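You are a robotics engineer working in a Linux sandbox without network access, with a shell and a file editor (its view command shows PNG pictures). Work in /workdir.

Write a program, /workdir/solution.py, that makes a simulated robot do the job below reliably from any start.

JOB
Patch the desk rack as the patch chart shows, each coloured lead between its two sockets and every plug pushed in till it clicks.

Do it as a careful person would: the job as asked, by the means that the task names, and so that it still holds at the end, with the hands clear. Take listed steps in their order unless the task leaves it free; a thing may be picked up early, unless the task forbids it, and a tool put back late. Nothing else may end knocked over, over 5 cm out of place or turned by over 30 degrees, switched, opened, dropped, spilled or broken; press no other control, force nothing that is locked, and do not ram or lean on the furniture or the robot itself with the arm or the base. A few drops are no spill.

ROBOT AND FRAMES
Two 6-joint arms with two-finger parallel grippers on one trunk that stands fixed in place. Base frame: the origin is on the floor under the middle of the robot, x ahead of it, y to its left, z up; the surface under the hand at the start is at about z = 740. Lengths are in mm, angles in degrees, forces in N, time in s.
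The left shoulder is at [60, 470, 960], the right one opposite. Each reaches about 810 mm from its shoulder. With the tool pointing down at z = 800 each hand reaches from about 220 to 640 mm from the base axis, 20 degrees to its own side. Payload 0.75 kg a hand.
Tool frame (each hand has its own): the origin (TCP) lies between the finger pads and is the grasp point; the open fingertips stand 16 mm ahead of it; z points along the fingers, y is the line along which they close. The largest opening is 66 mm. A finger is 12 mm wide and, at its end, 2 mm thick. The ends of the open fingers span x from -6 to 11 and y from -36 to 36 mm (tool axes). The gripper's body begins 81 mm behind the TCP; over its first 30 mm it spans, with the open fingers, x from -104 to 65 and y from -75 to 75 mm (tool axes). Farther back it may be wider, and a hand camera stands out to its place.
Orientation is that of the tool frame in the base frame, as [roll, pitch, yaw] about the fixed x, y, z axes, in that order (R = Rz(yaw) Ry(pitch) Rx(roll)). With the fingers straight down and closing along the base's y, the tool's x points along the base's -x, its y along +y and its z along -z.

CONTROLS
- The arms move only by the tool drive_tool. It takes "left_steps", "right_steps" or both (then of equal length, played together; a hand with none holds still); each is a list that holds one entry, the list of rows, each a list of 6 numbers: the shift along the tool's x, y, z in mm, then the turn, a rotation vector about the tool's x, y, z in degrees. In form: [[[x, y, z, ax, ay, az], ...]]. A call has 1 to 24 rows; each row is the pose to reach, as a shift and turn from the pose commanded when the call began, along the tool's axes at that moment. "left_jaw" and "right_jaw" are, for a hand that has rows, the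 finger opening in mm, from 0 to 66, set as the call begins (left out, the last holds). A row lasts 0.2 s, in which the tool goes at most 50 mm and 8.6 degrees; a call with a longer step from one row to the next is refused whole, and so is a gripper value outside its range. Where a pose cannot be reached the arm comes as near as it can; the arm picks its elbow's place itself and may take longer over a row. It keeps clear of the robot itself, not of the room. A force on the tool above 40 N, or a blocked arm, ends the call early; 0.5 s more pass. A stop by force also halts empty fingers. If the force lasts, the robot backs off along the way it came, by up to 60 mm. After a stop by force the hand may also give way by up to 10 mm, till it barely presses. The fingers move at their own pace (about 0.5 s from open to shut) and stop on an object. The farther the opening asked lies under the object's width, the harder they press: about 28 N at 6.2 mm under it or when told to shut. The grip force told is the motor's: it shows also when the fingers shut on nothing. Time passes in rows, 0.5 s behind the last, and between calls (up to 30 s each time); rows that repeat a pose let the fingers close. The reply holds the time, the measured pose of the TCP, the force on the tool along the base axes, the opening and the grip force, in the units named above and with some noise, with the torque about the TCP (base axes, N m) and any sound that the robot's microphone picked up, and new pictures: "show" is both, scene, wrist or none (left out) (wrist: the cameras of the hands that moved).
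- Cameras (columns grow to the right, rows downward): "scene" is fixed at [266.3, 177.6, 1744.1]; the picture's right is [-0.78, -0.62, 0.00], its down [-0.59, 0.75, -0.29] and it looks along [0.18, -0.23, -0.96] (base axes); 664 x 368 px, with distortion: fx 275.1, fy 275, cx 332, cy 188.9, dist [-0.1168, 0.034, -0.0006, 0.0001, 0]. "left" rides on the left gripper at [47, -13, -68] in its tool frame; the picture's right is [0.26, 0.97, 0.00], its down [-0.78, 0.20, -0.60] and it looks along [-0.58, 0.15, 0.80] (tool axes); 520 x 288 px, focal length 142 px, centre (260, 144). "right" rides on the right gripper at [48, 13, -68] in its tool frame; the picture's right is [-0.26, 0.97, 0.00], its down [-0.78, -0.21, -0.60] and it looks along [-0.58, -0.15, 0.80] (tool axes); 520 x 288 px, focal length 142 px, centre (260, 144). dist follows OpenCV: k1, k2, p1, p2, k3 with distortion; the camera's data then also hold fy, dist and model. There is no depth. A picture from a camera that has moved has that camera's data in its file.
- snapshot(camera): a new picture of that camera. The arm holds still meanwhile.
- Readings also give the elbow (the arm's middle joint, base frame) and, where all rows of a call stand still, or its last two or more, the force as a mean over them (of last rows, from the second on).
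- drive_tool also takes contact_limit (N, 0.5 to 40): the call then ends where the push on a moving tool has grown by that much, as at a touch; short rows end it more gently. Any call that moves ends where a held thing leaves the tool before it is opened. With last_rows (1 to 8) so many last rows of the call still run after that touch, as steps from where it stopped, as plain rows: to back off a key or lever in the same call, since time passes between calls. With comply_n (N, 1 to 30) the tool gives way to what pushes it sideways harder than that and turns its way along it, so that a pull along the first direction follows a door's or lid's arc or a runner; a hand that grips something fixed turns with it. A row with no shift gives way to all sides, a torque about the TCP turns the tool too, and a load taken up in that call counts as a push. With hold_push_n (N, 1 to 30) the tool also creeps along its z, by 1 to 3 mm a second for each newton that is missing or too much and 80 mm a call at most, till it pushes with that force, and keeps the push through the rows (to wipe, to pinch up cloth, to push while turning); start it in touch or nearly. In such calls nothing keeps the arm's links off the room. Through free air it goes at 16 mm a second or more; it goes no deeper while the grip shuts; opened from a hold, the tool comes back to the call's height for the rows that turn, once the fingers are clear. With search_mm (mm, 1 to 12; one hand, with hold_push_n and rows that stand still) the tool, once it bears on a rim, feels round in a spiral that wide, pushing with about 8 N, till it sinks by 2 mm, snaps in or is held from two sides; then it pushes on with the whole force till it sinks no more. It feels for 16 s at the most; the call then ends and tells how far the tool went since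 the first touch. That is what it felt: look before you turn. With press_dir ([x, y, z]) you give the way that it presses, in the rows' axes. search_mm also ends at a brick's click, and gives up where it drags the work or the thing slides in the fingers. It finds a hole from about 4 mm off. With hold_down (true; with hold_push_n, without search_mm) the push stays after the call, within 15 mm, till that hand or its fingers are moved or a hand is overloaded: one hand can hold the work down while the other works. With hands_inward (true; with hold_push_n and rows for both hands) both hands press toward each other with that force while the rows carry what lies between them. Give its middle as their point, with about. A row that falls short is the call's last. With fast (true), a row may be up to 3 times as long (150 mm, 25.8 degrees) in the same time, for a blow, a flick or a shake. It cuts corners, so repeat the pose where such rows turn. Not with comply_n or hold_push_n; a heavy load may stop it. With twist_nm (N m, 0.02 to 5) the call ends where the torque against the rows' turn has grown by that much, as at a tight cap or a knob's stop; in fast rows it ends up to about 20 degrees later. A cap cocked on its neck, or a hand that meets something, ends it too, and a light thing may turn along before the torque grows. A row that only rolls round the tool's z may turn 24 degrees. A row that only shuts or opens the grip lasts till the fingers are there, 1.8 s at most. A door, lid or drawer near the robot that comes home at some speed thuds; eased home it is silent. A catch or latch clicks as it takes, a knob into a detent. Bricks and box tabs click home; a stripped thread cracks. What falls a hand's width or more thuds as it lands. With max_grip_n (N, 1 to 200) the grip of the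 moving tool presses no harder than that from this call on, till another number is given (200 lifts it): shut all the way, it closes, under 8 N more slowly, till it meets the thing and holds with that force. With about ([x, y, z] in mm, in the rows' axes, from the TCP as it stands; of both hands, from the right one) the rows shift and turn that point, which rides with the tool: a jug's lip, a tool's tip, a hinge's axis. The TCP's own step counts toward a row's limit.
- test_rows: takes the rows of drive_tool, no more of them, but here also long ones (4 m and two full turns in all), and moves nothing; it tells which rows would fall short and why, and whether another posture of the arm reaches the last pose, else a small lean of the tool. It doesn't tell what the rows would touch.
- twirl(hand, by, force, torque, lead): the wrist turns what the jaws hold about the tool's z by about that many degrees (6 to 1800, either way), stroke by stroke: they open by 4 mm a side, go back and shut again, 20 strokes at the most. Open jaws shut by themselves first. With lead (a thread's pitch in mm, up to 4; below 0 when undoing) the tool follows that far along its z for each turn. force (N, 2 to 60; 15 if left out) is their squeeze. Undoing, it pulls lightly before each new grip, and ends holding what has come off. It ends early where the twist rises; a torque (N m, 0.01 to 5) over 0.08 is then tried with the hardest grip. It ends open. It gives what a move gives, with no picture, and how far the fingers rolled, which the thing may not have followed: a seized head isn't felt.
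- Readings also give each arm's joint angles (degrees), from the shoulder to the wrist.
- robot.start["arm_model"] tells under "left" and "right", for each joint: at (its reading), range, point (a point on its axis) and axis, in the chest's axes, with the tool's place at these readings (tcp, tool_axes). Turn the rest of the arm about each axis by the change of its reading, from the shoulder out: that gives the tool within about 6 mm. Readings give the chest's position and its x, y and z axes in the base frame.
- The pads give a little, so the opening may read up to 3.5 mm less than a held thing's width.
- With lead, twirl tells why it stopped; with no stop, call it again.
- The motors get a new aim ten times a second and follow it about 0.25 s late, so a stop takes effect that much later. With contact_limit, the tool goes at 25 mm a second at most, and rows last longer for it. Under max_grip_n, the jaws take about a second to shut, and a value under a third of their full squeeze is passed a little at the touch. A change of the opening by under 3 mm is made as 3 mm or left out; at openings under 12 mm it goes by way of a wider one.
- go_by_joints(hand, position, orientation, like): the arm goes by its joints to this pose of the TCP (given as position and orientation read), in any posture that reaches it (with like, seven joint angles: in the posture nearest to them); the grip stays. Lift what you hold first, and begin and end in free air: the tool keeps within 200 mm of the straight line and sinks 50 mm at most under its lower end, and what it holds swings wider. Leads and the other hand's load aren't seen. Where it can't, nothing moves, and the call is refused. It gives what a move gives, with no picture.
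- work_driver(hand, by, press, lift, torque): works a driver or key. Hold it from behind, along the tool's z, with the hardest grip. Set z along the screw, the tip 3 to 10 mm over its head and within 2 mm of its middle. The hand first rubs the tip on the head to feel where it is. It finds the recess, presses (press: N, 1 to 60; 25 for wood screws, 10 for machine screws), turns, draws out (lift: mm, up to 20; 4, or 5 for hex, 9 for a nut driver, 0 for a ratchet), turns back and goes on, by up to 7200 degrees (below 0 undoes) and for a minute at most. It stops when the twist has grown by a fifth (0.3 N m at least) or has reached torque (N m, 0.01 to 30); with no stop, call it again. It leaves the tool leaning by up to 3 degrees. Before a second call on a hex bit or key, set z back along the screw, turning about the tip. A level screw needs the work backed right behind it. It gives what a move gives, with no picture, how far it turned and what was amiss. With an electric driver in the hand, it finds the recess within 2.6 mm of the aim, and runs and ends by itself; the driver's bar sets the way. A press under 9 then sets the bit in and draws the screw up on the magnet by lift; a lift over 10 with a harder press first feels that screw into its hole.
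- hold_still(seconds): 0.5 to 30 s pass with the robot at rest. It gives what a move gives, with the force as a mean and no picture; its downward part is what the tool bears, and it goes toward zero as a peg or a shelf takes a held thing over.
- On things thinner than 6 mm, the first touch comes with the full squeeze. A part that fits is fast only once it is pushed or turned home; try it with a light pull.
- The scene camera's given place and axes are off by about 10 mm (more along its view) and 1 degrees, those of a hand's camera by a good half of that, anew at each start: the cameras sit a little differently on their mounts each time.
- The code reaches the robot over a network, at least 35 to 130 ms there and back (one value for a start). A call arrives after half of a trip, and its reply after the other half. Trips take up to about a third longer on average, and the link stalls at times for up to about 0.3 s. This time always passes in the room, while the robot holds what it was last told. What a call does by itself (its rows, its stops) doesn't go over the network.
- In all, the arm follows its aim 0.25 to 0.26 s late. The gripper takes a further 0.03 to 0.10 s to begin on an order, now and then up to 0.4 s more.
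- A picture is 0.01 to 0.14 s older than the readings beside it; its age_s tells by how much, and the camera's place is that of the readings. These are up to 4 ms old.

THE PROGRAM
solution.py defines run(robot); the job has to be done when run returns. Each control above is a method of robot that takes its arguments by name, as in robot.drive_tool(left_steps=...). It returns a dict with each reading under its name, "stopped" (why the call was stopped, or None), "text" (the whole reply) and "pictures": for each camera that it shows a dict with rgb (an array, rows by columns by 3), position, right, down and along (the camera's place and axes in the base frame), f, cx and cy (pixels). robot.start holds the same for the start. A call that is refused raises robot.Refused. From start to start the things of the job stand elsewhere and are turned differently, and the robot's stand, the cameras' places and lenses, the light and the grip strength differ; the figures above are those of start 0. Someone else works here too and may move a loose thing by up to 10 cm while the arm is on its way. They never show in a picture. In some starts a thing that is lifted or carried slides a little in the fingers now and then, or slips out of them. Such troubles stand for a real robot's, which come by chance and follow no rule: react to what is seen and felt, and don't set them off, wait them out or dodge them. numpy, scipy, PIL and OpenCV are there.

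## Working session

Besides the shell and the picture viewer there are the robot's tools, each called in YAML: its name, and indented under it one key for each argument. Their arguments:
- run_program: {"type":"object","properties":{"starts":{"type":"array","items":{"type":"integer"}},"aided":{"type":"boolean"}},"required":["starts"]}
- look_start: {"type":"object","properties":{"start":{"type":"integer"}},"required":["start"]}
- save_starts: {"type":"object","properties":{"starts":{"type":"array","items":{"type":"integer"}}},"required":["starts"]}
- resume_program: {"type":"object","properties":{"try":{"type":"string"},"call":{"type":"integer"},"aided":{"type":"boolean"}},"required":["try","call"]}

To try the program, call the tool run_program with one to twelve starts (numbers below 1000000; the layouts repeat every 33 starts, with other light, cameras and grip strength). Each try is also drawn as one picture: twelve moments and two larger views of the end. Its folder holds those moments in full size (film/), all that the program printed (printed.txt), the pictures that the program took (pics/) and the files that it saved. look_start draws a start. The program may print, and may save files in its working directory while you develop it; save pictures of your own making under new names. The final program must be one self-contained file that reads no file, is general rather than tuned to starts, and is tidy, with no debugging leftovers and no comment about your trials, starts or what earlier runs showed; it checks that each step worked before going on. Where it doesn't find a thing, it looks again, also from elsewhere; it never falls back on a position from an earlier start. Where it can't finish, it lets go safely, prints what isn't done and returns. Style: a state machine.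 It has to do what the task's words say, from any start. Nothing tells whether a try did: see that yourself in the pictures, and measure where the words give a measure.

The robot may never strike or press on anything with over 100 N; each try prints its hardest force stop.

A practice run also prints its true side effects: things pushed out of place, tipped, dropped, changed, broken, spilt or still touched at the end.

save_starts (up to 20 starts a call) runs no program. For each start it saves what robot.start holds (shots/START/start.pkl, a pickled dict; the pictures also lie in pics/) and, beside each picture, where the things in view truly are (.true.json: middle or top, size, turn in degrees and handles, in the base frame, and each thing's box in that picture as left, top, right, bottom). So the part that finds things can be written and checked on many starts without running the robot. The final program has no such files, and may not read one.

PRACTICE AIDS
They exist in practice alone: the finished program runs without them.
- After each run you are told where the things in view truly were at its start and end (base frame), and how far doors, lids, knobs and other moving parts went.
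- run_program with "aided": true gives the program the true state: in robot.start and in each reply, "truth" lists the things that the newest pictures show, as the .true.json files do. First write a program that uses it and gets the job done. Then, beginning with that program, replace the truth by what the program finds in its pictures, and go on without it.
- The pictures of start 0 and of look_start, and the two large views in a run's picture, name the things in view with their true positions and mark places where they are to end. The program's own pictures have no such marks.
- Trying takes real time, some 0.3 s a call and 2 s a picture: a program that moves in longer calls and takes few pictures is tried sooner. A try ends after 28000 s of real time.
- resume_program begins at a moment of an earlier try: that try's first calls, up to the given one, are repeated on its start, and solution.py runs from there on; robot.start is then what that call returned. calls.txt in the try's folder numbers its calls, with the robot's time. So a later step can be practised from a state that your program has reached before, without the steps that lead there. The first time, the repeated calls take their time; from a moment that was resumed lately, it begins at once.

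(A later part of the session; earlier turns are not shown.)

```bash
cd /workdir && cat devlog.py && cat src/i_arm.py && cat src/j_grips.py
```

```text
import pickle, time as _time
LOGS=[]
np.set_printoptions(suppress=True,precision=2,linewidth=200)
def plain(x):
    if isinstance(x,Pose): return (x.p,x.R)
    if isinstance(x,dict): return {a:plain(b) for a,b in x.items()}
    return x
CUR={'state':'','job':None,'arm':None,'looks':0}
def LOG(arm,kind,pics=None,**k):
    rep={a:b for a,b in arm.reply.items() if a!='pictures'}
    LOGS.append(plain(dict(kind=kind,state=CUR['state'],h=arm.hand,q=arm.q.copy(),rep=rep,pics=pics,mount=arm.mount,tool=arm.tool if arm.errors else None,**k)))
def P(*a):
    open('dev.txt','a').write(' '.join(str(x) for x in a)+'\n')
def _wrap(owner,name,after):
    f=getattr(owner,name) if owner else globals()[name]
    def g(*a,**k):
        r=f(*a,**k); after(r,*a,**k); return r
    g.__name__=name
    setattr(owner,name,g) if owner else globals().__setitem__(name,g)
def _take(r,arm,reply):
    if hasattr(arm,'errors'):
        CUR['arm']=arm
        ex=[l for l in reply['text'].split('\n') if not l.startswith(('left','right','chest','time','stops so far'))]
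        if ex: P('    !',reply['time'],ex)
        LOG(arm,'take')
_wrap(Arm,'take',_take)
_wrap(Arm,'glide',lambda r,arm,path,*a,**k:LOG(arm,'glide',target=path[-1],bias=arm.bias,band=arm.band,command=arm.command))
def _look(r,arm,*a):
    CUR['looks']+=1; r.n=CUR['looks']
    LOG(arm,'look',pics=arm.reply['pictures'][arm.hand],camera=r.camera,n=r.n,sees=arm.sees_rack,seated=set(CUR['job'].filled),origin=arm.errors.origin,ekf=arm.errors.state)
    if CUR['state'] in('calibrate',): P('  look',r.n,arm.hand,arm.sees_rack,CUR.get('track'))
_wrap(Arm,'look',_look)
_wrap(None,'track_rack',lambda r,*a:CUR.__setitem__('track',(round(r[2]),round(float(r[3]),2))))
def _rec(r,pic,prior,colour,spread):
    arm=CUR['arm']; p=r[0]; it=arm.tool.inv()@p
    LOG(arm,'plug',plug=p,prior=prior,colour=colour,n=pic.n,like=r.likeness,agree=r.agreeing,spread=spread)
    P('  see',pic.n,CUR['track'],colour,'like %.2f'%r.likeness,r.agreeing,'tip',p.p,'ax',np.array([yaw_of(p),np.degrees(p.R[2,0])]),'inhand',it.p,np.degrees([it.R[1,0],np.arctan2(it.R[2,0],it.R[0,0])]),'w',arm.width)
_wrap(None,'recognise_plug',_rec)
_wrap(Arm,'settle',lambda r,arm,pose,point,*a:P('  settle %.2f'%r,arm.tool(point)-pose(point),'q',arm.q))
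def _press(r,arm,pose,point,force):
    j=CUR['job']; P('  press',force,(arm.tool@j.held).p-SOCKETS[j.socket],'F',arm.force,arm.width,arm.clicked)
_wrap(Arm,'press',_press)
def _first(loose,job,needed):
    LOG(CUR['arm'],'loose',loose=[(c,plain(p)) for c,p in loose],views=[p.n for p in CUR['job'].pictures])
    P('  loose',[p.n for p in CUR['job'].pictures],' '.join('%s(%.0f,%.0f,%.0f)'%(c[0],*p.p[:2],yaw_of(p)) for c,p in loose))
_wrap(Job,'find_all',_first)
_wrap(Planner,'first_step',lambda r,pl,ends,w:LOG(CUR['arm'],'plan',ends=[tuple(e) for e in ends],step=r))
_wrap(Arm,'hop',lambda r,arm,q:P('  hop',q,arm.q))
_wrap(None,'way_out',lambda r,*a:P('  way_out',r))
_wrap(None,'cable_grip',lambda r,*a:P('  cable_grip',r and (r.p,yaw_of(r))))
_wrap(None,'free_spot',lambda r,arm,pics,c,plug,held,y,yaw,f:P('  free_spot',y,r and ((r@held).p,round(yaw_of(r@held)))))
def _state(name):
    f=getattr(Job,name)
    def g(self):
        CUR['state']=name; CUR['job']=self; m=self; t=CUR['arm'].reply['time'] if CUR['arm'] else 0
        extra=''
        if name in('approach','grasp','drag'): extra='%s %s->%d cost %.2f obs %.2f behind %d spot %s at %s yaw %.0f'%(m.arm.hand,m.colour,m.socket,m.grip.cost,m.grip.obstruction,m.grip.behind,m.spot if m.spot is None else round(m.spot),m.plug.p[:2],yaw_of(m.plug))
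        if name in('push','back_out') and self.held: extra='tip %s F %s roll %d'%((m.arm.tool@self.held).p-SOCKETS[m.socket],m.arm.force,self.roll)
        P(t,name.upper(),extra)
        try: return f(self)
        except Interrupted as e: P('  INTERRUPTED',e); raise
    g.__name__=name; setattr(Job,name,g)
for _n in 'find_rack read_chart survey approach grasp lay_down withdraw carry enter back_out push release recover inspect regrip finish calibrate clear_view lift drag put_back'.split():
    if hasattr(Job,_n): _state(_n)
_wrap(Job,'setback',lambda r,self,why,state:P('  FAIL',why))
_wrap(None,'read_dots',lambda r,p:P('  dots',p.n,''.join('RYBWG-'[k] if v>0.9 else 'rybwg_'[k] if v>0 else '?' for k,v in zip(r.argmax(1),r.max(1)))))
_wrap(None,'find_chart',lambda r,p:P('  chart',r[0].minus(p.camera),'%.2f'%r[1]))
_wrap(None,'fit_mount',lambda r,*a:P('  mount %.2f'%r[1]))
_wrap(None,'way_up',lambda r,tool,held,f:P('  way_up',r,'bite %.1f'%bite(held)))
_run=run
def print(*a):
    if a[0].startswith(('All','Not')): __import__('builtins').print(a[0][:150])
def run(robot):
    t=_time.process_time()
    try: _run(robot)
    finally:
        P('cpu',_time.process_time()-t); pickle.dump(LOGS,open('log.pkl','wb'))


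# ---------------------------------------------------------------- one arm

FRICTION = np.array([0.2, 0.95, 0.4, 0.45, 0.25, 0.45])     # half the band in which a joint sticks, degrees
SAG = np.array([0.0, 0.5, 0.1, 0.0, 0.1, 0.0])              # how far a joint hangs beyond its command, degrees
STIFFNESS = np.array([2.5, 6.0, 6.0, 1.5, 2.5, 0.5])        # N m a degree


class Interrupted(Exception):
    """A move ended before its last row, or there is no way to make it."""


class OutOfReach(Interrupted):
    """The arm fell short of a row."""


class Arm:
    """Moves in the desk frame. The joints stick and sag, so each command leads its aim by a learnt amount."""

    def __init__(self, robot, hand):
        self.robot, self.hand = robot, hand
        self.kinematics = Kinematics(robot.start, hand)
        self.side = self.kinematics.side
        self.take(robot.start)
        droop = self.q[[1, 2, 4]].sum() - 180.0
        self.command = self.q - np.array([self.q[0] - self.q[5], 0.7 * droop, 0.15 * droop, self.q[3], 0.15 * droop, 0])
        self.bias, self.band = -SAG, FRICTION
        self.mount = self.errors = None
        self.clicked = self.sees_rack = False

    def take(self, reply):
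        self.reply = reply
        self.reading = Pose(reply[self.hand + "_position"], Rotation.from_euler(
            "xyz", reply[self.hand + "_orientation"], degrees=True).as_matrix())
        self.q = self.kinematics.follow(self.reading, np.array(reply[self.hand + "_joint angles"])[JOINTS])
        self.width = reply[self.hand + "_gripper_width"]
        self.force = np.array(reply[self.hand + "_ft_force"])
        self.pictures = dict(reply.get("pictures") or {})

    @property
    def tool(self):
        return self.errors.tool(self.q)

    def posture(self, pose):
        """The strain of the best posture for a pose of the tool, and roughly its readings."""
        ideal = self.errors.base(self.errors.state).inv() @ pose
        best = np.inf, None
        for bent in (1, -1):
            q = self.kinematics.solve(ideal, bent)
            if q is None:
                break
            q -= self.errors.state[Errors.OFFSET]
            best = min(best, (self.kinematics.strain(q), q), key=lambda entry: entry[0])
        return best

    def joints_for(self, pose, q):
        """Readings close to given ones at which the tool truly is at a pose."""
        for _ in range(3):
            q = self.kinematics.follow(self.kinematics.pose(q) @ self.errors.tool(q).inv() @ pose, q)
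        return q

    def call(self, control, command, arguments):
        """Use a control that ends at a joint command, unless it is stopped."""
        try:
            self.take(control(**arguments))
        except self.robot.Refused as refusal:
            raise Interrupted(str(refusal))
        self.command = command
        self.clicked |= any(word in line for line in self.reply["text"].splitlines() if "heard" in line
                            for word in ("snap", "click"))
        if self.reply["stopped"] or "out of reach" in self.reply["text"]:
            self.command, self.bias = self.q, -SAG
            raise Interrupted(self.reply["stopped"]) if self.reply["stopped"] else OutOfReach("out of reach")

    def play(self, commands, jaw=None, show=False):
        """Send joint commands as rows, split where a step is too long for one."""
        path = [self.command]
        for q in commands:
            step = self.kinematics.pose(q).minus(self.kinematics.pose(path[-1]))
            parts = int(max(np.linalg.norm(step[:3]) / 44, np.linalg.norm(step[3:]) / 7.6)) + 1
            path += list(np.linspace(path[-1], q, parts + 1)[1:])
        for first in range(1, len(path), 24):
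            part = path[first:first + 24]
            origin = self.kinematics.pose(self.command).inv()
            rows = [(origin @ self.kinematics.pose(q)).minus(Pose(0 * Z)).tolist() for q in part]
            arguments = {self.hand + "_steps": [rows]}
            if jaw is not None:
                arguments[self.hand + "_jaw"] = float(jaw)
            if show and first + 24 >= len(path):
                arguments["show"] = "wrist"
            self.call(self.robot.drive_tool, part[-1], arguments)

    def hop(self, q):
        """Go by the joints alone, which gets past a straight wrist."""
        pose = self.kinematics.pose(q)
        self.call(self.robot.go_by_joints, q, dict(
            hand=self.hand, position=pose.p.tolist(), like=np.insert(q, 2, 0.0).tolist(),
            orientation=Rotation.from_matrix(pose.R).as_euler("xyz", degrees=True).tolist()))

    def relax(self, jaw=None, rows=3, show=False):
        """Stay put with the motors slack."""
        self.play([self.q + self.bias] * rows, jaw, show)

    def glide(self, path, jaw=None, show=False, learn=True):
        """Go along a joint path with the friction made up for, ease into its end, and leave the motors slack."""
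        start, end = self.q, path[-1]
        before = path[-2] if len(path) > 1 else start
        if np.abs(end - before).max() > 1.0:
            path = path[:-1] + [end + share * (before - end) for share in (0.35, 0.1, 0.0)]
        at, way, commands = start, np.zeros(6), []
        for q in path:
            moving = np.abs(q - at) > 0.025
            way, at = np.where(moving, np.sign(q - at), way), np.where(moving, q, at)
            commands.append(q + self.bias + way * self.band)
        self.play(commands + [commands[-1]] * 2 + [end + self.bias], jaw, show)
        if learn:
            short = self.kinematics.least_step(end, self.reading.p, self.kinematics.pose(end).minus(self.reading),
                                               np.array([1, 1, 1, 3, 3, 3]))
            stuck = (np.abs(self.q - start) < 0.03) & (np.abs(end - start) > 0.04)
            short = (np.clip(short, -0.5, 0.5) + 0.06 * way * stuck) * np.abs(way)
            self.bias = self.bias + 0.45 * short
            self.band = np.clip(self.band + 0.25 * short * way, 0.3 * FRICTION, 2.0 * FRICTION)

    def route(self, start, end, pace=35.0):
        """A joint path on which the TCP goes straight while the wrist's joints turn evenly."""
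        a, b = self.kinematics.pose(start).p, self.kinematics.pose(end).p
        count = int(max(np.linalg.norm(b - a) / pace, np.abs(end - start).max() / 7)) + 1
        return [self.kinematics.place(a + (b - a) * t, start + (end - start) * t)
                for t in np.arange(1, count + 1) / count]

    def lines(self, q, poses, pace):
        """A joint path from q on which the tool goes in straight lines through some poses."""
        path = [q]
        for pose in poses:
            origin = self.errors.tool(path[-1])
            step = pose.minus(origin)
            count = int(max(np.linalg.norm(step[:3]), 3 * np.linalg.norm(step[3:])) / pace) + 1
            for t in np.arange(1, count + 1) / count:
                path.append(self.joints_for(origin.moved(t * step), path[-1]))
        return path[1:]

    def go(self, pose, *onward, work=None, jaw=None, show=False, pace=35.0):
        """Go through free air to a pose and straight on, in the posture that suits the pose of the work to come."""
        q = self.posture(work or pose)[1]
        if q is None:
            raise Interrupted("out of reach")
        q = self.lines(self.joints_for(work or pose, q), [pose], 15.0)[-1]
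        rest = [q] * len(onward) + self.lines(q, onward, 9.0)
        try:
            self.glide(self.route(self.q, q, pace) + rest, jaw, show)
        except OutOfReach:
            if abs(self.q[4]) > 12:
                raise
            self.hop(q + self.bias)
            self.glide([q] + rest, jaw, show)

    def slide(self, *poses, pace=10.0, jaw=None, show=False, learn=True):
        """Go in straight lines through some poses."""
        self.glide(self.lines(self.q, poses, pace), jaw, show, learn)

    def settle(self, pose, point, weight, within, tries=4):
        """Nudge the joints till a point of the tool is where the pose has it, each axis counted by its weight."""
        for left in range(tries, -1, -1):
            step = np.r_[pose(point) - self.tool(point), pose.minus(self.tool)[3:]]
            off = np.linalg.norm(step[:3] * weight)
            if off < within or not left:
                return off
            self.glide([self.q + self.kinematics.least_step(self.q, self.reading(point), step, np.r_[weight, 1, 1, 1])])

    def press(self, pose, point, force):
        """Hold a pose while pushing toward the rack through a point of the tool, making up for the joints' give."""
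        q = self.joints_for(pose, self.q)
        way = np.sign(self.joints_for(pose.shifted(3 * X), q) - q)
        torque = force * np.degrees(self.kinematics.jacobian(q, self.kinematics.pose(q)(point))[0]) / 1000
        self.play([q + self.bias + way * self.band + torque / STIFFNESS] * 3)

    def picture(self):
        """The hand camera's picture of this moment."""
        if self.hand not in self.pictures:
            self.play([self.command], show=True)
        return Picture(self.pictures.pop(self.hand))

    def calibrate_mount(self, picture):
        """Find where the camera truly sits from a picture of the open fingers. Returns whether that worked."""
        self.mount, share = fit_mount(picture, self.reading.inv() @ picture.pose, self.width)
        return share > 0.75

    def look(self, picture=None):
        """Take a picture, and learn from the rack in it where the hand truly is."""
        picture = picture or self.picture()
        picture.block_fingers(self.mount)
        self.errors.arrive(self.q)
        expected = self.errors.expect(self.q, self.mount)
        seen, after, value, share = track_rack(picture, *expected[:2])
        self.sees_rack = value > 12 and share > 0.2
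        if self.sees_rack:
            self.errors.learn(expected, seen, after)
        picture.camera = self.tool @ self.mount
        return picture


# ---------------------------------------------------------------- grips

OPENING = 24.0
GRIP_PLACES = {42.0: 0.0, 49.0: 0.15, 57.0: 0.4, 66.0: 0.6, 72.0: 1.0}     # behind the tip, with their costs
AWKWARD = 5.0       # the cost from which on a plug is better laid down and taken anew
BURIED = 3.0        # the cost of what is in the way from which on a plug is first pulled out by its cable

# Lean and turn of the hand, and their cost; a grip that costs AWKWARD or more can't push a plug in.
GRIP_STYLES = ((30, 0, 0.0), (24, 0, 0.2), (10, 0, AWKWARD), (10, 180, AWKWARD + 1))

# The pose is the tool's, in the frame of what it takes.
Grip = namedtuple("Grip", "cost obstruction arm pose behind handy")


def hand_points(opening):
    """Points on and between the fingers and on the gripper's body, in the tool frame."""
    fingers = [(x, share * (opening / 2 + 1.9 + 0.4 * t), 16 - t)
               for t in (0, 8, 16, 26, 38, 50) for x in (-1.2 - 0.35 * t, 3.5 - 0.07 * t, 8.5 + 0.21 * t)
               for share in np.linspace(-1, 1, 13)]
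    body = [*product((-104, -75), (-25, -8, 8, 25), (-81, -111)), *product((-20, 20), (-75, -55, 55, 75), [-81]),
            *product([65], (-30, 30), [-68])]
    return np.array(fingers + body, float)


HAND_POINTS = hand_points(OPENING)


def intrusion(points, filled, margin):
    """How far points reach into a margin round the plugs in these sockets and their stiff cable ends, or under them."""
    x, y, z = points.T
    depths = [np.minimum(np.minimum(radius - np.abs(y - SOCKETS[socket, 1]), radius + SOCKETS[socket, 2] - z), x + length)
              for socket in filled for radius, length in ((6.5, 60.0), (3.0, 98.0))]
    return max(np.max(depths) + margin, 0.0) if depths else 0.0


def crowding(tool, filled):
    """The cost of a tool pose for coming close to plugs in their sockets, to the rack or to the desk."""
    points = tool(HAND_POINTS)
    x, _, z = points.T
    if np.minimum(x + 5, RACK_TOP + 5 - z).max() > 0 or z[HAND_POINTS[:, 2] < -60].min() < 10:
        return HOPELESS
    depth = intrusion(points, filled, 4.0)
    return (depth / 3) ** 2 + 20 * (depth > 5.5)


def widest_opening(tool, filled):
    """How far the fingers can open at a pose without meeting plugs in their sockets."""
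    return next((opening for opening in (50, 42, 34) if not intrusion(tool(hand_points(opening)), filled, 2.0)), OPENING)


def grip_pose(behind, lean, roll=0.0, turn=0.0):
    """The tool's pose in the frame of a plug that lies on the desk, with the open fingertips just off the desk."""
    axes = tool_axes(turn, lean, roll)
    lowest = (HAND_POINTS[HAND_POINTS[:, 2] == 16] @ axes.T)[:, 2].min()
    reach = (0.3 - PLUG_HEIGHT - lowest) / np.cos(np.radians(roll))
    contact = np.array([3.0, 0, (reach + 3.0 * np.sin(np.radians(lean))) / np.cos(np.radians(lean))])
    return Pose(-behind * X - axes @ contact, axes)


def off_desk(tool):
    """The tool's pose, raised if need be till the fingertips clear the desk."""
    return tool.shifted(max(0.3 - tool(HAND_POINTS)[:, 2].min(), 0) * Z)


def as_held(plug, centred=False):
    """A plug's pose in the tool frame, rolled about its own axis till its y lies along the line of the jaws."""
    keep = np.array([1, not centred, 1])
    axis = unit(plug.R[:, 0] * keep)
    up = unit(np.cross(axis, -Y * np.sign(axis[0])))
    return Pose(plug.p * keep, np.stack([axis, np.cross(up, axis), up], 1))


def bite(held):
    """How far the fingertips reach past the axis of a held plug."""
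    return -held.inv()([(-1.2, 0, 16), (8.5, 0, 16)])[:, 2].min()


def best_roll(arm, held, socket, filled):
    """The least cost of pushing a held plug home in a socket, and the roll about its axis that has it."""
    options = []
    for roll in -arm.side * np.array([0, -10, 10, 18, 26, 33, 40]):
        tool = in_socket(socket, HOME_DEPTH + 1, roll) @ held.inv()
        options.append((arm.posture(tool)[0] + crowding(tool, set(filled) - {socket}) + (roll / 32) ** 2, roll))
    return min(options)


def way_up(tool, held, filled):
    """The least shift along the desk after which the hand and its plug can rise freely."""
    body = (tool @ held)(-np.arange(0, 100, 5)[:, None] * X)

    def cost(shift):
        return (max(body[:, 0].max() + shift[0] + 18, 0) ** 2 / 9 + (intrusion(body + shift, filled, 10.0) / 2) ** 2
                + crowding(tool.shifted(shift), filled) + np.hypot(shift[0], 1.5 * shift[1]) / 25)

    return min(np.array(list(product(range(0, -101, -5), (0, -8, 8, -16, 16), [0]))), key=cost)


def clutter(pictures, points, colours, own=None):
    """How surely a lead of these colours covers each point, in the picture that shows it freest.

    own gives the colour of the lead that is to be taken, and points along its part that doesn't count."""
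    values = [np.full(len(points), np.nan)]
    for picture in pictures:
        uv = picture.project(picture.camera, points)
        counts = True
        if own:
            sight = unit(points - picture.camera.p)
            counts = np.linalg.norm(np.cross(own[1][:, None] - picture.camera.p, sight), axis=-1).min(0) > 9.5
        value = sum(picture.paint_at(PAINT[name], uv) * (counts if own and name in (own[0], "white") else 1)
                    for name in colours)
        values.append(np.where(picture.free(uv, 0), value, np.nan))
    values = np.fmin.reduce(values)
    return np.maximum(np.where(np.isnan(values), 0.0, values) - 0.3, 0).mean()


def patch(xs, half_width, z):
    return np.array(list(product(xs, np.arange(-half_width, half_width + 0.1, 1.5), [z])))


def hindrance(pictures, place, own, raised, snags):
    """The cost of a grip for what lies where the fingertips go, what hangs where the fingers lean, and grips that failed."""
    below = clutter(pictures, place(patch(np.arange(-8, 8.1, 2), 15, -1.5)), LEAD_COLOURS, own)
    above = clutter(pictures, place(patch(np.arange(-26, 0, 2), 18, 17)), raised, own)
    return 25 * below + 15 * above + 3.5 * sum(np.exp(-(np.linalg.norm(place.p - snag) / 11) ** 2) for snag in snags)


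def grips_at(arm, thing, behind, obstruction, filled):
    """For each style, the best grip that far behind the origin of a thing."""
    for lean, turn, extra in GRIP_STYLES:
        grips = []
        for roll in (0, -7, 7, -13, 13):
            pose = grip_pose(behind, lean, roll, turn)
            in_the_way = min(obstruction + crowding(thing @ pose, filled), 2.5 * BURIED)
            cost = arm.posture(thing @ pose)[0] + (roll / 11) ** 2 + extra + GRIP_PLACES.get(behind, 0) + in_the_way
            grips.append(Grip(cost, in_the_way, arm, pose, behind, extra < AWKWARD))
        yield min(grips, key=lambda grip: grip.cost)


def plug_grips(arm, pictures, colour, plug, filled, snags):
    """The ways for an arm to take a plug; filled gives the colours in the sockets."""
    own = colour, plug(-np.arange(0, 125, 4)[:, None] * X)
    across = clutter(pictures, plug(patch(np.r_[-78:-65:2, -49:-28:2], 3, 6)), [name for name in LEAD_COLOURS if name != colour])
    grips = []
    for behind in GRIP_PLACES:
        obstruction = 30 * across + hindrance(pictures, plug @ Pose(-behind * X), own, set(filled.values()), snags)
        grips += grips_at(arm, plug, behind, obstruction, filled)
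    return grips


def trace_cable(picture, colour, plug):
    """Points 8 mm apart along the cable that leaves a plug, as far as it lies on the desk, and how surely each shows."""
    bends = np.radians([-20, -10, 0, 10, 20])
    paths = plug([[(-88.0, y, 0)] for y in (-6, -3, 0, 3, 6)]) * [1, 1, 0] + 3 * Z
    angles, scores = np.full(5, np.radians(yaw_of(plug) + 180)), -0.3 * np.abs(np.arange(-2, 3))
    for _ in range(17):
        angles = (angles[:, None] + bends).ravel()
        paths = np.repeat(paths, len(bends), 0)
        ends = paths[:, -1] + 8 * np.stack([np.cos(angles), np.sin(angles), 0 * angles], 1)
        paths = np.concatenate([paths, ends[:, None]], 1)
        uv = picture.project(picture.camera, ends)
        shows = sample(cv2.blur(picture.paints[PAINT[colour]], (3, 3)), uv) * picture.free(uv, 0)
        scores = (scores[:, None] - 2.5 * bends ** 2).ravel() + shows
        keep = np.argsort(-scores)[:400]
        paths, angles, scores = paths[keep], angles[keep], scores[keep]
    uv = picture.project(picture.camera, paths[0])
    return paths[0], picture.paint_at(PAINT[colour], uv) * picture.free(uv, 0)


def cable_grip(arm, picture, colour, plug, filled, snags):
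    """The tool's pose for taking a plug's cable at a free place, or None."""
    points, shows = trace_cable(picture, colour, plug)
    best = HOPELESS / 4, None
    for k in range(2, len(points) - 2):
        along = points[k - 1] - points[k + 1]
        place = Pose([*points[k, :2], PLUG_HEIGHT], rot(np.degrees(np.arctan2(along[1], along[0])) * Z))
        if shows[k - 1:k + 2].mean() > 0.6 and place.p[0] > DESK_FRONT + 55:
            obstruction = hindrance([picture], place, (colour, points), set(filled.values()), snags)
            for grip in grips_at(arm, place, 0.0, obstruction, filled):
                cost = 0.3 * grip.cost + grip.obstruction + k / 8
                best = min(best, (cost, place @ grip.pose), key=lambda entry: entry[0])
    return best[1]


def way_out(arm, picture, tool, colour, plug, filled):
    """The pull on a cable after which its plug, trailing behind, lies freest."""
    middle = plug(-50 * X)
    distance = np.linalg.norm(tool.p - middle)
    others = [name for name in LEAD_COLOURS if name != colour]

    def cost(pull):
        end = tool.p + pull
        axis = unit(middle - end) * [1, 1, 0]
        after = Pose([*(end + (distance + 50) * axis)[:2], PLUG_HEIGHT], rot(np.degrees(np.arctan2(axis[1], axis[0])) * Z))
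        way = np.linspace(tool.p, end, 10)[:, None] * [1, 1, 0] + patch([0], 12, 5)
        return (arm.posture(tool.shifted(pull))[0] / 3 + sum(3 * np.exp(-((after(-55 * X)[1] - SOCKETS[s, 1]) / 30) ** 2) for s in filled)
                + 25 * clutter([picture], after(patch(np.arange(-85, 0, 4), 12, 0)), others)
                + 25 * clutter([picture], way.reshape(-1, 3), others) + crowding(tool.shifted(pull), filled)
                + max(DESK_FRONT + 25 - end[0], 0) / 5 + max(after.p[0] - plug.p[0] + 45, 0) / 10
                + 1 - unit(pull) @ unit(tool.p - middle))

    return min((length * heading(yaw) for length in (50, 70, 90) for yaw in range(90, 271, 15)), key=cost)
```

```bash
cd /workdir && cat src/a_geometry.py src/g_kinematics.py src/h_errors.py; cat od.py sm.py lg.py; ls; ls runs 2>/dev/null
```

```text
from collections import Counter, defaultdict, namedtuple
from functools import lru_cache
from itertools import product
from math import exp

import cv2
import numpy as np
from scipy.optimize import least_squares
from scipy.spatial.transform import Rotation

X, Y, Z = np.eye(3)
HANDS = ("left", "right")


# ---------------------------------------------------------------- geometry

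def rot(vector):
    """Matrix of a rotation vector in degrees."""
    return cv2.Rodrigues(np.radians(np.asarray(vector, float)))[0]


def unrot(matrix):
    """Rotation vector in degrees of a matrix."""
    return np.degrees(Rotation.from_matrix(matrix).as_rotvec())


def unit(v):
    return v / (np.linalg.norm(v, axis=-1, keepdims=True) + 1e-12)


def wrap(angle):
    return (angle + 180.0) % 360.0 - 180.0


def heading(yaw):
    return np.array([np.cos(np.radians(yaw)), np.sin(np.radians(yaw)), 0.0])


def yaw_of(pose):
    return np.degrees(np.arctan2(pose.R[1, 0], pose.R[0, 0]))


class Pose:
    """A rigid frame: its origin p and its axes, the columns of R."""

    def __init__(self, p, R=np.eye(3)):
        self.p = np.array(p, float)
        self.R = np.array(R, float)

    def __matmul__(self, other):
        return Pose(self.p + self.R @ other.p, self.R @ other.R)

    def __call__(self, points):
        return np.asarray(points, float) @ self.R.T + self.p

    def inv(self):
        return Pose(-self.R.T @ self.p, self.R.T)

    def moved(self, step):
        """Shifted by step[:3] and turned about its origin by step[3:]."""
        return Pose(self.p + step[:3], rot(step[3:]) @ self.R)

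    def shifted(self, shift):
        return Pose(self.p + shift, self.R)

    def minus(self, other):
        """The step that moves the other pose onto this one."""
        return np.r_[self.p - other.p, unrot(self.R @ other.R.T)]


def robust_fit(residual, start, scale, prior, rounds=6):
    """Gauss-Newton with Cauchy weights and a Gaussian prior round zero (spreads or a covariance).

    Returns the parameters, their covariance and the residuals."""
    x = np.array(start, float)
    pull = np.linalg.inv(prior if np.ndim(prior) == 2 else np.diag(np.square(prior)))
    r = residual(x)
    jacobian = np.stack([(residual(x + 0.01 * e) - r) / 0.01 for e in np.eye(len(x))], 1)
    for k in range(rounds):
        weight = 1.0 / (1.0 + (r / (scale * max(1.0, 4.0 - k))) ** 2)
        normal = jacobian.T @ (jacobian * weight[:, None]) + pull
        x -= np.linalg.solve(normal, jacobian.T @ (weight * r) + pull @ x)
        r = residual(x)
    return x, np.linalg.inv(normal), r


def best_of_swarm(score, spread, rounds=9, size=400):
    """Cross-entropy search round zero; score takes a batch of parameter rows."""
    rng = np.random.default_rng(0)
    spread = np.asarray(spread, float)
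    mean, root = np.zeros(len(spread)), np.diag(spread)
    for k in range(rounds):
        swarm = mean + rng.normal(size=(size * (4 if k == 0 else 1), len(spread))) @ root.T
        swarm[0] = mean
        values = score(swarm)
        elite = swarm[np.argsort(-values)[:size // 10]]
        offsets = elite - mean
        mean = elite.mean(0)
        root = np.linalg.cholesky(0.5 * offsets.T @ offsets / len(elite)
                                  + 0.7 * np.cov(elite.T) + np.diag(0.004 * spread) ** 2)
    return mean, float(score(mean[None])[0])



# ---------------------------------------------------------------- the arms' kinematics

JOINTS = [0, 1, 3, 4, 5, 6]
HOPELESS = 100.0        # the cost of what can't be done
FLANGE = np.array([[0.0, 0, 1], [0, 1, 0], [-1, 0, 0]])


def tool_axes(yaw=0.0, lean=30.0, roll=0.0):
    """Fingers down and leaning forward along the heading, the camera on top, rolled about the heading."""
    return rot(yaw * Z) @ rot(roll * X) @ rot(-lean * Y) @ np.diag([1.0, -1, -1])


class Kinematics:
    """A shoulder that turns and nods, an elbow and a three-axis wrist; the right arm mirrors the left."""

    def __init__(self, start, hand):
        model = start["arm_model"][hand]
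        chest = Pose(start["chest position"], np.array(start["chest axes"]).T)
        shoulder, elbow, wrist, tcp = chest([model["point"][1], model["point"][3], model["point"][5], model["tcp"]])
        self.side = 1.0 if hand == "left" else -1.0
        self.mirror = np.diag([1.0, self.side, 1.0])
        self.shoulder = shoulder
        self.upper, self.fore, self.palm = np.linalg.norm([elbow - shoulder, wrist - elbow, tcp - wrist], axis=1)
        self.crook = np.degrees(np.arccos((elbow - shoulder)[2] / self.upper)) - model["at"][1]
        self.low, self.high = np.array(model["range"])[JOINTS].T

    def chain(self, q):
        """The tool's pose, and each joint's axis and a point on it."""
        turn = rot(-q[0] * Z)
        elbow = self.upper * turn @ rot((q[1] + self.crook) * Y) @ Z
        fore = turn @ rot((q[1] + q[2] - 90) * Y)
        wrist = elbow + self.fore * fore[:, 0]
        twist = fore @ rot(-q[3] * X)
        palm = twist @ rot(q[4] * Y)
        tool = self.mirror @ palm @ rot(-q[5] * X) @ FLANGE @ self.mirror
        axes = self.side * np.array([-Z, turn[:, 1], turn[:, 1], -fore[:, 0], twist[:, 1], -palm[:, 0]]) @ self.mirror
        points = np.array([0 * Z, 0 * Z, elbow, wrist, wrist, wrist]) @ self.mirror + self.shoulder
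        return Pose(points[-1] + self.palm * tool[:, 2], tool), axes, points

    def pose(self, q):
        return self.chain(q)[0]

    def jacobian(self, q, point=None):
        """Shift (mm) of a point on the tool and turn (degrees) for each degree of each joint."""
        pose, axes, points = self.chain(q)
        lever = (pose.p if point is None else point) - points
        return np.vstack([np.radians(np.cross(axes, lever)).T, axes.T])

    def solve(self, pose, bent=1):
        """Joint angles for a pose with the wrist bent to the given side, or None if it is out of reach."""
        wrist = self.mirror @ (pose.p - self.palm * pose.R[:, 2] - self.shoulder)
        span = np.linalg.norm(wrist)
        if span >= self.upper + self.fore:
            return None
        at_shoulder = np.degrees(np.arccos((self.upper ** 2 + span ** 2 - self.fore ** 2) / (2 * self.upper * span)))
        bend = np.degrees(np.arccos((span ** 2 - self.upper ** 2 - self.fore ** 2) / (2 * self.upper * self.fore)))
        q = np.array([np.degrees(np.arctan2(-wrist[1], wrist[0])),
                      np.degrees(np.arccos(wrist[2] / span)) - at_shoulder - self.crook, bend + self.crook, 0, 0, 0])
        fore = rot(-q[0] * Z) @ rot((q[1] + q[2] - 90) * Y)
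        rest = fore.T @ self.mirror @ pose.R @ self.mirror @ FLANGE.T
        q[3] = -np.degrees(np.arctan2(bent * rest[1, 0], -bent * rest[2, 0]))
        q[4] = bent * np.degrees(np.arccos(np.clip(rest[0, 0], -1, 1)))
        last = (rot(-q[3] * X) @ rot(q[4] * Y)).T @ rest
        q[5] = -np.degrees(np.arctan2(last[2, 1], last[1, 1]))
        return q

    def strain(self, q):
        """How ill a posture suits fine work: a stretched elbow, a straight or twisted wrist, a joint near its stop,
        a hand against the trunk."""
        bend, twist = q[2] - self.crook, q[3] + q[5]
        turn, upper, fore = np.radians([q[0], q[1] + self.crook, q[1] + q[2]])
        ahead = (self.upper * np.sin(upper) + self.fore * np.sin(fore)) * np.cos(turn)
        above = self.upper * np.cos(upper) + self.fore * np.cos(fore)
        beyond = max(17 - bend, *(self.low + 8 - q), *(q - self.high + 8), -290 - twist, twist + 20,
                     min(188 - ahead, 195 - ahead - 0.6 * above, 90 - above))
        if beyond > 0:
            return HOPELESS + beyond
        return (max(40 - bend, 0) / 16) ** 2 + (max(22 - abs(q[4]), 0) / 14) ** 2 + (q[3] / 130) ** 4

    def least_step(self, q, point, step, weight):
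        """The smallest change of the joints that about gives a weighted step of the tool at a point."""
        jacobian = self.jacobian(q, point) * weight[:, None]
        return np.linalg.solve(jacobian.T @ jacobian + np.eye(6), jacobian.T @ (step * weight))

    def follow(self, pose, q):
        """Joint angles near q for a pose; close to the straight wrist, it gives up a little orientation."""
        start, q = np.array(q, float), np.array(q, float)
        weight = np.array([1, 1, 1, 2, 2, 2.0])
        for _ in range(12):
            jacobian = self.jacobian(q) * weight[:, None]
            error = pose.minus(self.pose(q)) * weight
            step = np.linalg.solve(jacobian.T @ jacobian + 2e-3 * np.eye(6), jacobian.T @ error + 2e-3 * (start - q))
            q = np.clip(q + step * min(1.0, 20.0 / (np.abs(step).max() + 1e-9)), self.low + 3, self.high - 3)
            if np.abs(step).max() < 0.005:
                break
        return q

    def place(self, point, q):
        """Joint angles that bring the TCP to a point with the wrist's angles as in q."""
        q = np.array(q, float)
        for _ in range(12):
            jacobian = self.jacobian(q)[:3, :3]
            step = np.linalg.solve(jacobian.T @ jacobian + 0.05 * np.eye(3), jacobian.T @ (point - self.pose(q).p))
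            q[:3] += step * min(1.0, 15.0 / (np.abs(step).max() + 1e-9))
            q[2] = max(q[2], self.crook + 8)
            if np.abs(step).max() < 0.005:
                break
        return q



class Errors:
    """What lies between an arm's readings and where its tool is in the desk frame: a Kalman filter.

    Its state holds the shoulder's misplacement, each joint's offset, sag and passing error, and the
    hand's misplacement on the wrist."""

    BASE, OFFSET, SAG, PASSING, HAND = slice(0, 6), slice(6, 12), slice(12, 18), slice(18, 24), slice(24, 30)
    PASSING_SPREAD = np.array([0.06, 0.06, 0.1, 0.25, 0.15, 0.15])

    def __init__(self, kinematics, origin, spread):
        self.kinematics = kinematics
        self.origin = np.array(origin, float)
        self.state = np.zeros(30)
        self.cover = np.diag(np.r_[[spread] * 3, 0.2, 0.2, 0.2, 1, 1, 1, 3, 3, 3, 0.01, 0.3, 0.3, 0.3, 0.3, 0.3,
                                   self.PASSING_SPREAD, 1, 1, 1, 0.5, 0.5, 0.5] ** 2)
        self.last = None

    def joints(self, q, state):
        pose, axes, points = self.kinematics.chain(q)
        mass = pose([10, 0, -110])
        lever = np.cross(axes, mass - points)[:, 2] / np.array([1, 400, 300, 100, 100, 100])
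        return q + state[self.OFFSET] + state[self.SAG] * lever + state[self.PASSING]

    def base(self, state):
        """The base frame's pose in the desk frame."""
        shoulder = Pose(self.kinematics.shoulder)
        return shoulder.moved(state[self.BASE]).shifted(-self.origin) @ shoulder.inv()

    def tool(self, q, state=None):
        """The tool's true pose in the desk frame at these readings."""
        state = self.state if state is None else state
        return self.base(state) @ self.kinematics.pose(self.joints(q, state)) @ Pose(0 * Z).moved(state[self.HAND])

    def arrive(self, q):
        """Let the passing errors fade with the way the joints have come."""
        if self.last is not None:
            keep = np.ones(30)
            keep[self.PASSING] = 0.95 * np.exp(-np.linalg.norm(q - self.last) / 60.0)
            self.state *= keep
            self.cover *= np.outer(keep, keep)
            self.cover[self.PASSING, self.PASSING] += np.diag((1 - keep[self.PASSING] ** 2) * self.PASSING_SPREAD ** 2)
        self.last = np.array(q)

    def expect(self, q, mount):
        """The camera's pose, its covariance, and its slope with respect to the state."""
        camera = self.tool(q) @ mount
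        slope = np.stack([(self.tool(q, self.state + 0.01 * e) @ mount).minus(camera) * 100 for e in np.eye(30)], 1)
        return camera, slope @ self.cover @ slope.T + np.diag([0.25, 0.25, 0.25, 0.08, 0.08, 0.08]) ** 2, slope

    def learn(self, expected, seen, after):
        """Take in the camera's pose and covariance as they are after looking at the rack."""
        camera, before, slope = expected
        gain = self.cover @ slope.T @ np.linalg.inv(before)
        self.state = self.state + gain @ seen.minus(camera)
        self.cover = self.cover - gain @ (before - after) @ gain.T
import sys,glob,re
only=sys.argv[2].split(',') if len(sys.argv)>2 else None
for d in sorted(glob.glob('runs/%03d_*'%int(sys.argv[1])),key=lambda d:int(d.split('start')[1])):
    if only and d.split('start')[1] not in only: continue
    T=open(d+'/dev.txt').read().split('\n'); out=[]; first=None; t=0
    for l in T:
        if re.match(r'[0-9.]+ [A-Z]',l): t=float(l.split()[0])
        if 'loose' in l and first is None: first=l.split(']',1)[1]
        m=re.search(r'(GRASP|DRAG) (\w+) (\w+)->(\d+).*spot (\S+) at \[ *(\S+) +(\S+) *\] yaw (\S+)',l)
        if m:
            yaw=int(m[8]); import math; y=float(m[7])-55*math.sin(math.radians(yaw))
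            out.append('%s%s%.0f%s'%('D:' if m[1]=='DRAG' else '',m[3][0],y,'/%d'%yaw if abs(yaw)>32 else '')); cur=m
        if 'free_spot' in l: out[-1]+='~%.0f'%float(l.split()[1])
        if 'heard: snap' in l: out[-1]+='>%s'%cur[4]
        if 'heard: thud' in l or 'heard: pop' in l: out[-1]+='[%s@%.0f]'%('thud' if 'thud' in l else 'pop',t)
        if 'FAIL' in l and out:
            k=next((b for a,b in (('force','F'),('blocked','B'),('go in','in'),('get down','down'),('home','home'),('left the','slip'),('reach','reach'),('shut','shut'),('where it','gone'),('No plug','none'),('room','room'),('its socket','out'),('no way','way')) if a in l),'?')
            if '!'+k not in out[-1]: out[-1]+='!%s@%.0f'%(k,t)
    out=[o for k,o in enumerate(out) if not (o.startswith('D:') and o.split('!')[0] in [p.split('!')[0] for p in out[:k]])]
    P=sorted(re.findall(r'(\w)\((-?\d+),(-?\d+),(-?\d+)\)',first or ''),key=lambda p:-int(p[2]))
    last=open(d+'/printed.txt').read().strip().split('\n')[-1][:40]
    print(d.split('_')[1],'t%.0f'%t,last); print('    ',' '.join(out))
import sys,glob,re
for d in sorted(glob.glob('runs/%03d_*'%int(sys.argv[1])),key=lambda d:int(d.split('start')[1])):
    try: T=open(d+'/dev.txt').read().split('\n')
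    except Exception: print(d,'no dev'); continue
    st=[l.split() for l in T if re.match(r'[0-9.]+ [A-Z]',l)]
    n=lambda k:sum(s[1]==k for s in st)
    print(d.split('_')[1],'t',st[-1][0],' '.join(f'{k[:5].lower()}:{n(k)}' for k in('APPROACH','GRASP','DRAG','LAY_DOWN','BACK_OUT','PUSH','REGRIP','RECOVER','CLEAR_VIEW') if n(k)),'snaps',sum('snap' in l for l in T),[l for l in T if l.startswith('cpu')])
    t=0
    for l in T:
        if re.match(r'[0-9.]+ [A-Z]',l): t=l.split()[0]
        if 'FAIL' in l or ('    !' in l and 'heard' in l and 'snap' not in l): print('    ',t,re.sub(r'stopped in row \d+ |the force on the tool passed its limit| \(the readings.*|; the commanded.*','',l.strip())[:110])
from rp import *
def load(run):
    L=pickle.load(open(glob.glob(f'runs/{run}*/log.pkl')[0] if '_' in run else run,'rb')) if not run.endswith('pkl') else pickle.load(open(run,'rb'))
    return L
def loadrun(n,s): return pickle.load(open(f'runs/{n:03d}_start{s}/log.pkl','rb'))
def looks(L): return {e['n']:e for e in L if e['kind']=='look'}
def pic_of(e,hide=False):
    p=Picture(e['pics']); p.block_fingers(Pose(*e['mount'])); p.camera=Pose(*e['camera']); p.n=e['n']
    if hide:
        for s in e['seated']: mask_plug(p,in_socket(s,HOME_DEPTH),True)
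    return p
def label(im,t): cv2.putText(im,str(t),(4,14),0,.5,(0,0,0),3);cv2.putText(im,str(t),(4,14),0,.5,(255,255,255),1); return im
def show(L,ns,cols=3,s=1.0,crop=None,marks=True):
    K=looks(L); ims=[]
    for n in ns:
        e=K[n]; p=pic_of(e); im=bgr(p,s)
        F=[f for f in L if f['kind']=='plug' and f['n']==n]
        if F and marks: dots(im,plug_pixels(p,Pose(*F[0]['plug']),*PLUG_EDGES[:3]),s,r=.7)
        if crop: im=im[int(crop[1]*s):int(crop[3]*s),int(crop[0]*s):int(crop[2]*s)].copy()
        ims.append(label(im,f"{n} {e['state']} {e['rep']['time']}"))
    mont(ims,cols)
if __name__=='__main__':
    a=sys.argv; show(loadrun(int(a[1]),int(a[2])),eval('['+a[3]+']'),int(a[4]),float(a[5]),eval(a[6]) if len(a)>6 else None)
ba0.py
ba1.py
ba2.py
ba3.py
build.sh
cam0.py
ch0.py
ch1.py
col0.py
dev.py
devlog.py
ek.py
ev.py
ev2.py
exp1.py
exp2.py
exp3.py
exp4.py
exp5.py
f0.py
f1.py
f2.py
f3.py
fe.py
fe2.py
fe3.py
fv.py
gm.py
ih.py
ih2.py
k1.py
k10.py
k2.py
k3.py
k4.py
k5.py
k6.py
k7.py
k8.py
k9.py
lg.py
lib0.py
mont.py
od.py
p1.py
p2.py
p3.py
p4.py
pb1.py
pd.py
pics
r1.py
r2.py
r3.py
r4.py
r5.py
r6.py
r7.py
r8.py
rp.py
runs
sb.py
shots
sm.py
solution.py
src
start0
t1.py
t2.py
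t3.py
tc.py
tc2.py
tc3.py
tc4.py
tl.py
tmp
v1.py
v2.py
v3.py
v4.py
v5.py
v6.py
v7.py
v8.py
v9.py
xarm.py
z1.py
002_start1
004_start0
005_start0
006_start10
007_start10
008_start10
009_start10
010_start0
010_start10
011_start0
011_start1
011_start11
011_start17
011_start19
011_start32
011_start7
011_start9
012_start0
012_start1
012_start11
012_start17
012_start19
012_start32
012_start7
012_start9
013_start0
```

View /workdir/start0/pics/000_scene.png

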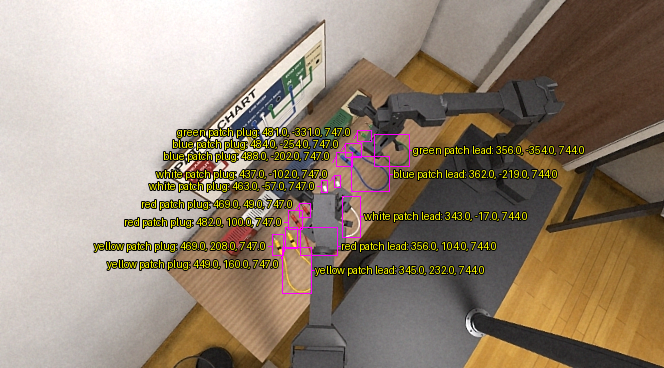

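```bash
cd /workdir && python od.py 11; python od.py 12 | cut -c1-900; ls runs/011_start0 runs/011_start0/film; cat src/c_rack.py | head -60
```

```text
start0 t1320 Not done or not confirmed: blue plug in 
     w-34~-100 y226~205 r163>1 g-323>11 r151/-47~45 r110/-52~45[thud@343]!slip@343 w-10>6 r178~76[thud@440]!slip@440 r191~76 r102/-52~45!slip@527 D:b-141 D:b-168!reach@582 D:b-186!reach@621 D:b-189!reach@647 w-91~-105 w-103~-105 g-255>7 D:b-194!reach@824 D:b-195!reach@847 w-103>10 D:y270/-48 D:y351/-49 r344/45>2 y423/-53>4 D:y246/65 y184/109>3
start1 t3935 Not done or not confirmed: red plug in s
     g-320>11 g-238~-94!slip@167 w22~-50 w66>6 r174>1 r147/-56~45 r105/-53~45 r112/-50~45 r90/-56~45!way@519 r91/-56~45 r91/-56~45 r94/-55~45 r86/-58~45 r102/-52!slip@740 r109/-50~45 r95/-54~45 r88/-58~45 r93/-55~45 r91/-56~45 r89/-57~45 r87/-57~45 r92/-56~45 r81/-60!slip@1136 r87/-59~45 r89/-56~45 r106/-50~45 r90/-57~45 r86/-57~45 r83/-58~45 r97/-54~45 r90/-56~45 r90/-56~45 r89/-57~45 r87/-57~45 r102/-52~45 r91/-57~45!way@1683 r91/-56!slip@1723 r99/-54~45 r90/-56~45 r85/-57~45 r97/-54~45 r81/-60~45 r84/-58~45 r85/-58~45 r86/-58~45 r109/-49~250 D:b-84!reach@2114 D:b-145!reach@2152 D:b-155!reach@2174 w-60>10 D:b-156!reach@2291 r221~76 r93/-53~45!slip@2412 r154/-37~45 r139/-33~45 r127/-41~45 r116/-44~45 r88/-55~45 r100/-48~45 r127/-38~45 r92/-53~45 r96/-52~45 r111/-45~45 r109/-41~45 r109/-41~45 r105/-41~45 r96/-44!slip@2964 r109/-40~45 r97/-44~45 r118/-36~45 r99/-44~45[thud@3122] r95/-43~4
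start7 t1384 Not done or not confirmed: red plug in s
     w3>6 y254~160 y285/34~210 D:r145!reach@236 D:r163!reach@276 y212~394 y226/-44~344 r163>2 r108/-53~155 r152~155 r152~155 r153~155 r152~155 r153!slip@754 D:b-153!reach@776 r150~155 r151~155 y344>4 D:b-184!reach@974 w-75~-105 g-284>7 g-241/-55>11 y297/57>3 D:b-204!reach@1232 w-106>10 D:b-185!reach@1328 D:b-186!reach@1347
start9 t1230 Not done or not confirmed: yellow plug i
     D:y249!reach@75 y291~410 r123!down@168 r122>1 g-282!slip@290 g-280>11 w43>6 D:b-80!reach@435 y246/-39~189 r132/-51>2 y187>4 D:b-136!reach@718 D:b-133!shut@754!reach@765 w-40!down@790 w-41~-200!F@848 g-262/46!down@922!F@943 g-264/47!down@975 D:g-264/47!shut@1008 D:g-264/43!shut@1046 w-206/-56>10 D:y281/57!reach@1138 D:y247/62!shut@1184
start11 t2283 Not done or not confirmed: red plug in s
     g-270>11 y304~160 y304~210 r125>1 r132/-58~45 r156/-36~45 r101/-54~45 r99/-55~45 r113/-50~45 r97/-55~45 r100/-54~45 r100/-54~45 r101/-54~45 r101/-54~45 r99/-54~45 r101/-53~45 r99/-54~45 r103/-53~45 r159/-33~45 r125/-41~45 r104/-52~45 r103/-52~45 r100/-54~250 w7>6 b-155/75>5 g-213~-144[thud@1424] g-200~-144 w-70>10 g-153/42>7 y202/-46>4 y165/61>3!none@2026
start17 t1701 Not done or not confirmed: red plug in s
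     y238~160 g-310>11 y278~210 r128>1 r132/-56~45 r109/-54~45 r112/-51~45 r112/-51~45 r110/-52~45 r110/-53~45 r110/-52~45 r109/-52~45 r110/-52~45 r110/-52~45 r112/-50~45 r111/-51~45 r110/-51~45 r112/-51~45 r109/-51~45 r111/-50~45 r110/-51~45 r110/-51~45 r110/-51~250 w-15/54>6 D:b-133!reach@1158 D:b-132!reach@1196 D:b-131!reach@1260 g-253!down@1293 g-253~-94!slip@1348[thud@1356] w-40>10 y203/-42>4 y165/67>3 g-173/36>7 D:b-171!reach@1594 D:b-173!reach@1612 D:b-174!reach@1648
start19 t1062 Not done or not confirmed: blue plug in 
     w-11>6 D:b-146!reach@142 y237>4 D:b-147!reach@227 w-61~-105 g-213>7 g-235/-60>11 D:y280/69 D:y219/88 r176>1 w-105!down@631 w-104>10 D:b-158!reach@713 D:r127/-50 r168/-57>2 D:b-132!reach@890 D:y281/87 y203/89>3
start32 t1981 Not done or not confirmed: blue plug in 
     g-304>11 w-13/-35~-55 r183>1 D:b-150!reach@241 w12>6 r153/-48>2 D:b-207/34 D:b-220/44!reach@448 w-68~-105 w-104~-105 w-105~-105 w-105~-105 w-107~-105 w-105~-105 w-103~-105 w-106~-105 w-104~-105 w-102~-105 w-104~-105 w-101~-105 w-104~-105 w-101~-105 w-102~-105 w-104~-105 w-104~-105 D:y326!reach@1137 w-105~-105 w-103~-105 w-103~-105 w-102~-105 w-106~-105 w-103~-105 w-103~-105 w-102~-105 w-97~-105 w-107~-105 w-102~-105 w-101!down@1600 g-238/36!home@1672>7 D:b-233/42!reach@1720 D:b-231/41!reach@1769 D:b-232/42!reach@1816 y284/51>4 y274/60>3
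runs/011_start0:
calls.txt
dev.txt
film
film.png
log.pkl
pics
printed.txt
solution.py

runs/011_start0/film:
00_0s.png
01_38s.png
02_84s.png
03_109s.png
04_158s.png
05_219s.png
06_311s.png
07_435s.png
08_605s.png
09_711s.png
10_836s.png
11_946s.png


# ---------------------------------------------------------------- the rack
# Desk frame: origin on the desk under the middle of the rack's face, x into the rack, y to the left.

RACK_TOP, RACK_DEPTH, DESK_FRONT = 69.6, 58.9, -300.0
SEAMS = np.array([391.2, 278.7, 142.15, -142.15, -278.7, -391.2])
MODULES = (("red", 335.3, 10), ("white", 210.3, 13), ("blue", 0.0, 31), ("green", -210.3, 13), ("cream", -335.3, 10))
SOCKETS = np.array([(-3.15, y, 33.85) for y in (360.2, 310.4, 244.45, 176.15, 100, 50, 0,
                                                -50, -100, -176.15, -244.45, -310.4, -360.2)])

# Kinds of marks. Two probes lie across a mark, inside and outside it (mm); its inside may be known to be dark;
# it is used from a least scale on (pixels per mm), with a worth in the search and a weight in the fit.
OUTLINE, SILL, SEAM, VENT, VENT_END, SCREW, LAMP, RIM, NUT = range(9)
INSIDE, OUTSIDE, DARK, LEAST, WORTH, WEIGHT = np.array([
    (-1.5, 1.5, 0, 0.1, 1.0, 0.75),
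    (-1.5, 1.5, 1, 0.1, 1.0, 0.6),
    (-2.5, 2.5, 0, 0.2, 2.0, 0.5),
    (0.0, 3.0, 1, 0.55, 0.0, 1.0),
    (-1.5, 1.5, 1, 0.5, 0.0, 0.65),
    (0.0, 3.5, 1, 0.4, 2.0, 0.9),
    (0.0, 3.5, 0, 0.4, 1.0, 0.0),
    (-1.8, 1.7, 1, 0.45, 6.0, 0.9),
    (-2.3, 2.7, 0, 0.2, 3.0, 0.0)]).T


def rack_marks():
    """Points on the rack's marks: place, direction along and across the edge, kind, and the mark they belong to."""
    rows = []

    def add(points, along, across, kind):
        mark = rows[-1][-1] + 1 if rows else 0
        rows.extend([*point, *a, *b, kind, mark] for point, a, b in zip(*np.broadcast_arrays(points, along, across)))

    def add_ring(centre, radius, count, kind):
        outward = np.array([rot(360 / count * k * X) @ Y for k in range(count)])
        add(centre + radius * outward, np.cross(X, outward), outward, kind)

    for (_, centre, slots), left, right in zip(MODULES, SEAMS, SEAMS[1:]):
        for ys in np.linspace(left - 8, right + 8, slots // 4 * 5).reshape(-1, 5):
            add([(-0.65, y, RACK_TOP) for y in ys], Y, X, OUTLINE)
            add([(RACK_DEPTH, y, RACK_TOP) for y in ys], Y, X, OUTLINE)
            add([(0, y, 6) for y in ys], Y, X + Z, OUTLINE)
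            add([(-2.1, y, 0) for y in ys], Y, -X - Z, SILL)
        vents = centre + (np.arange(slots) - (slots - 1) / 2) * 8.01
        add([(x, y, RACK_TOP) for y in vents for x in (18, 30, 42)], X, Y, VENT)
        add([(11.9, y, RACK_TOP) for y in vents], Y, -X, VENT_END)
        add([(47.9, y, RACK_TOP) for y in vents], Y, X, VENT_END)
        for y in (left - 6.9, right + 6.9):
            for z in (11.4, 63.9):
                add_ring((-0.5, y, z), 0, 4, SCREW)
        for y in (-12, -4, 4, 12):
            add_ring((-0.7, centre + y, 13.8), 0, 4, LAMP)
    for y in SEAMS[1:-1]:
        for half in (0, 30):
            add([(x + half, y, RACK_TOP) for x in np.linspace(5, 25, 4)], X, Y, SEAM)
            add([(0, y, z + half) for z in np.linspace(13, 33, 4)], Z, Y, SEAM)
    for socket in SOCKETS:
        add_ring(socket, 3.43, 12, RIM)
        add_ring(socket * [0.5, 1, 1], 7.5, 8, NUT)Traceback (most recent call last):
  File "/workdir/od.py", line 14, in <module>
    if 'heard: snap' in l: out[-1]+='>%s'%cur[4]
                           ~~~^^^^
IndexError: list index out of range
```

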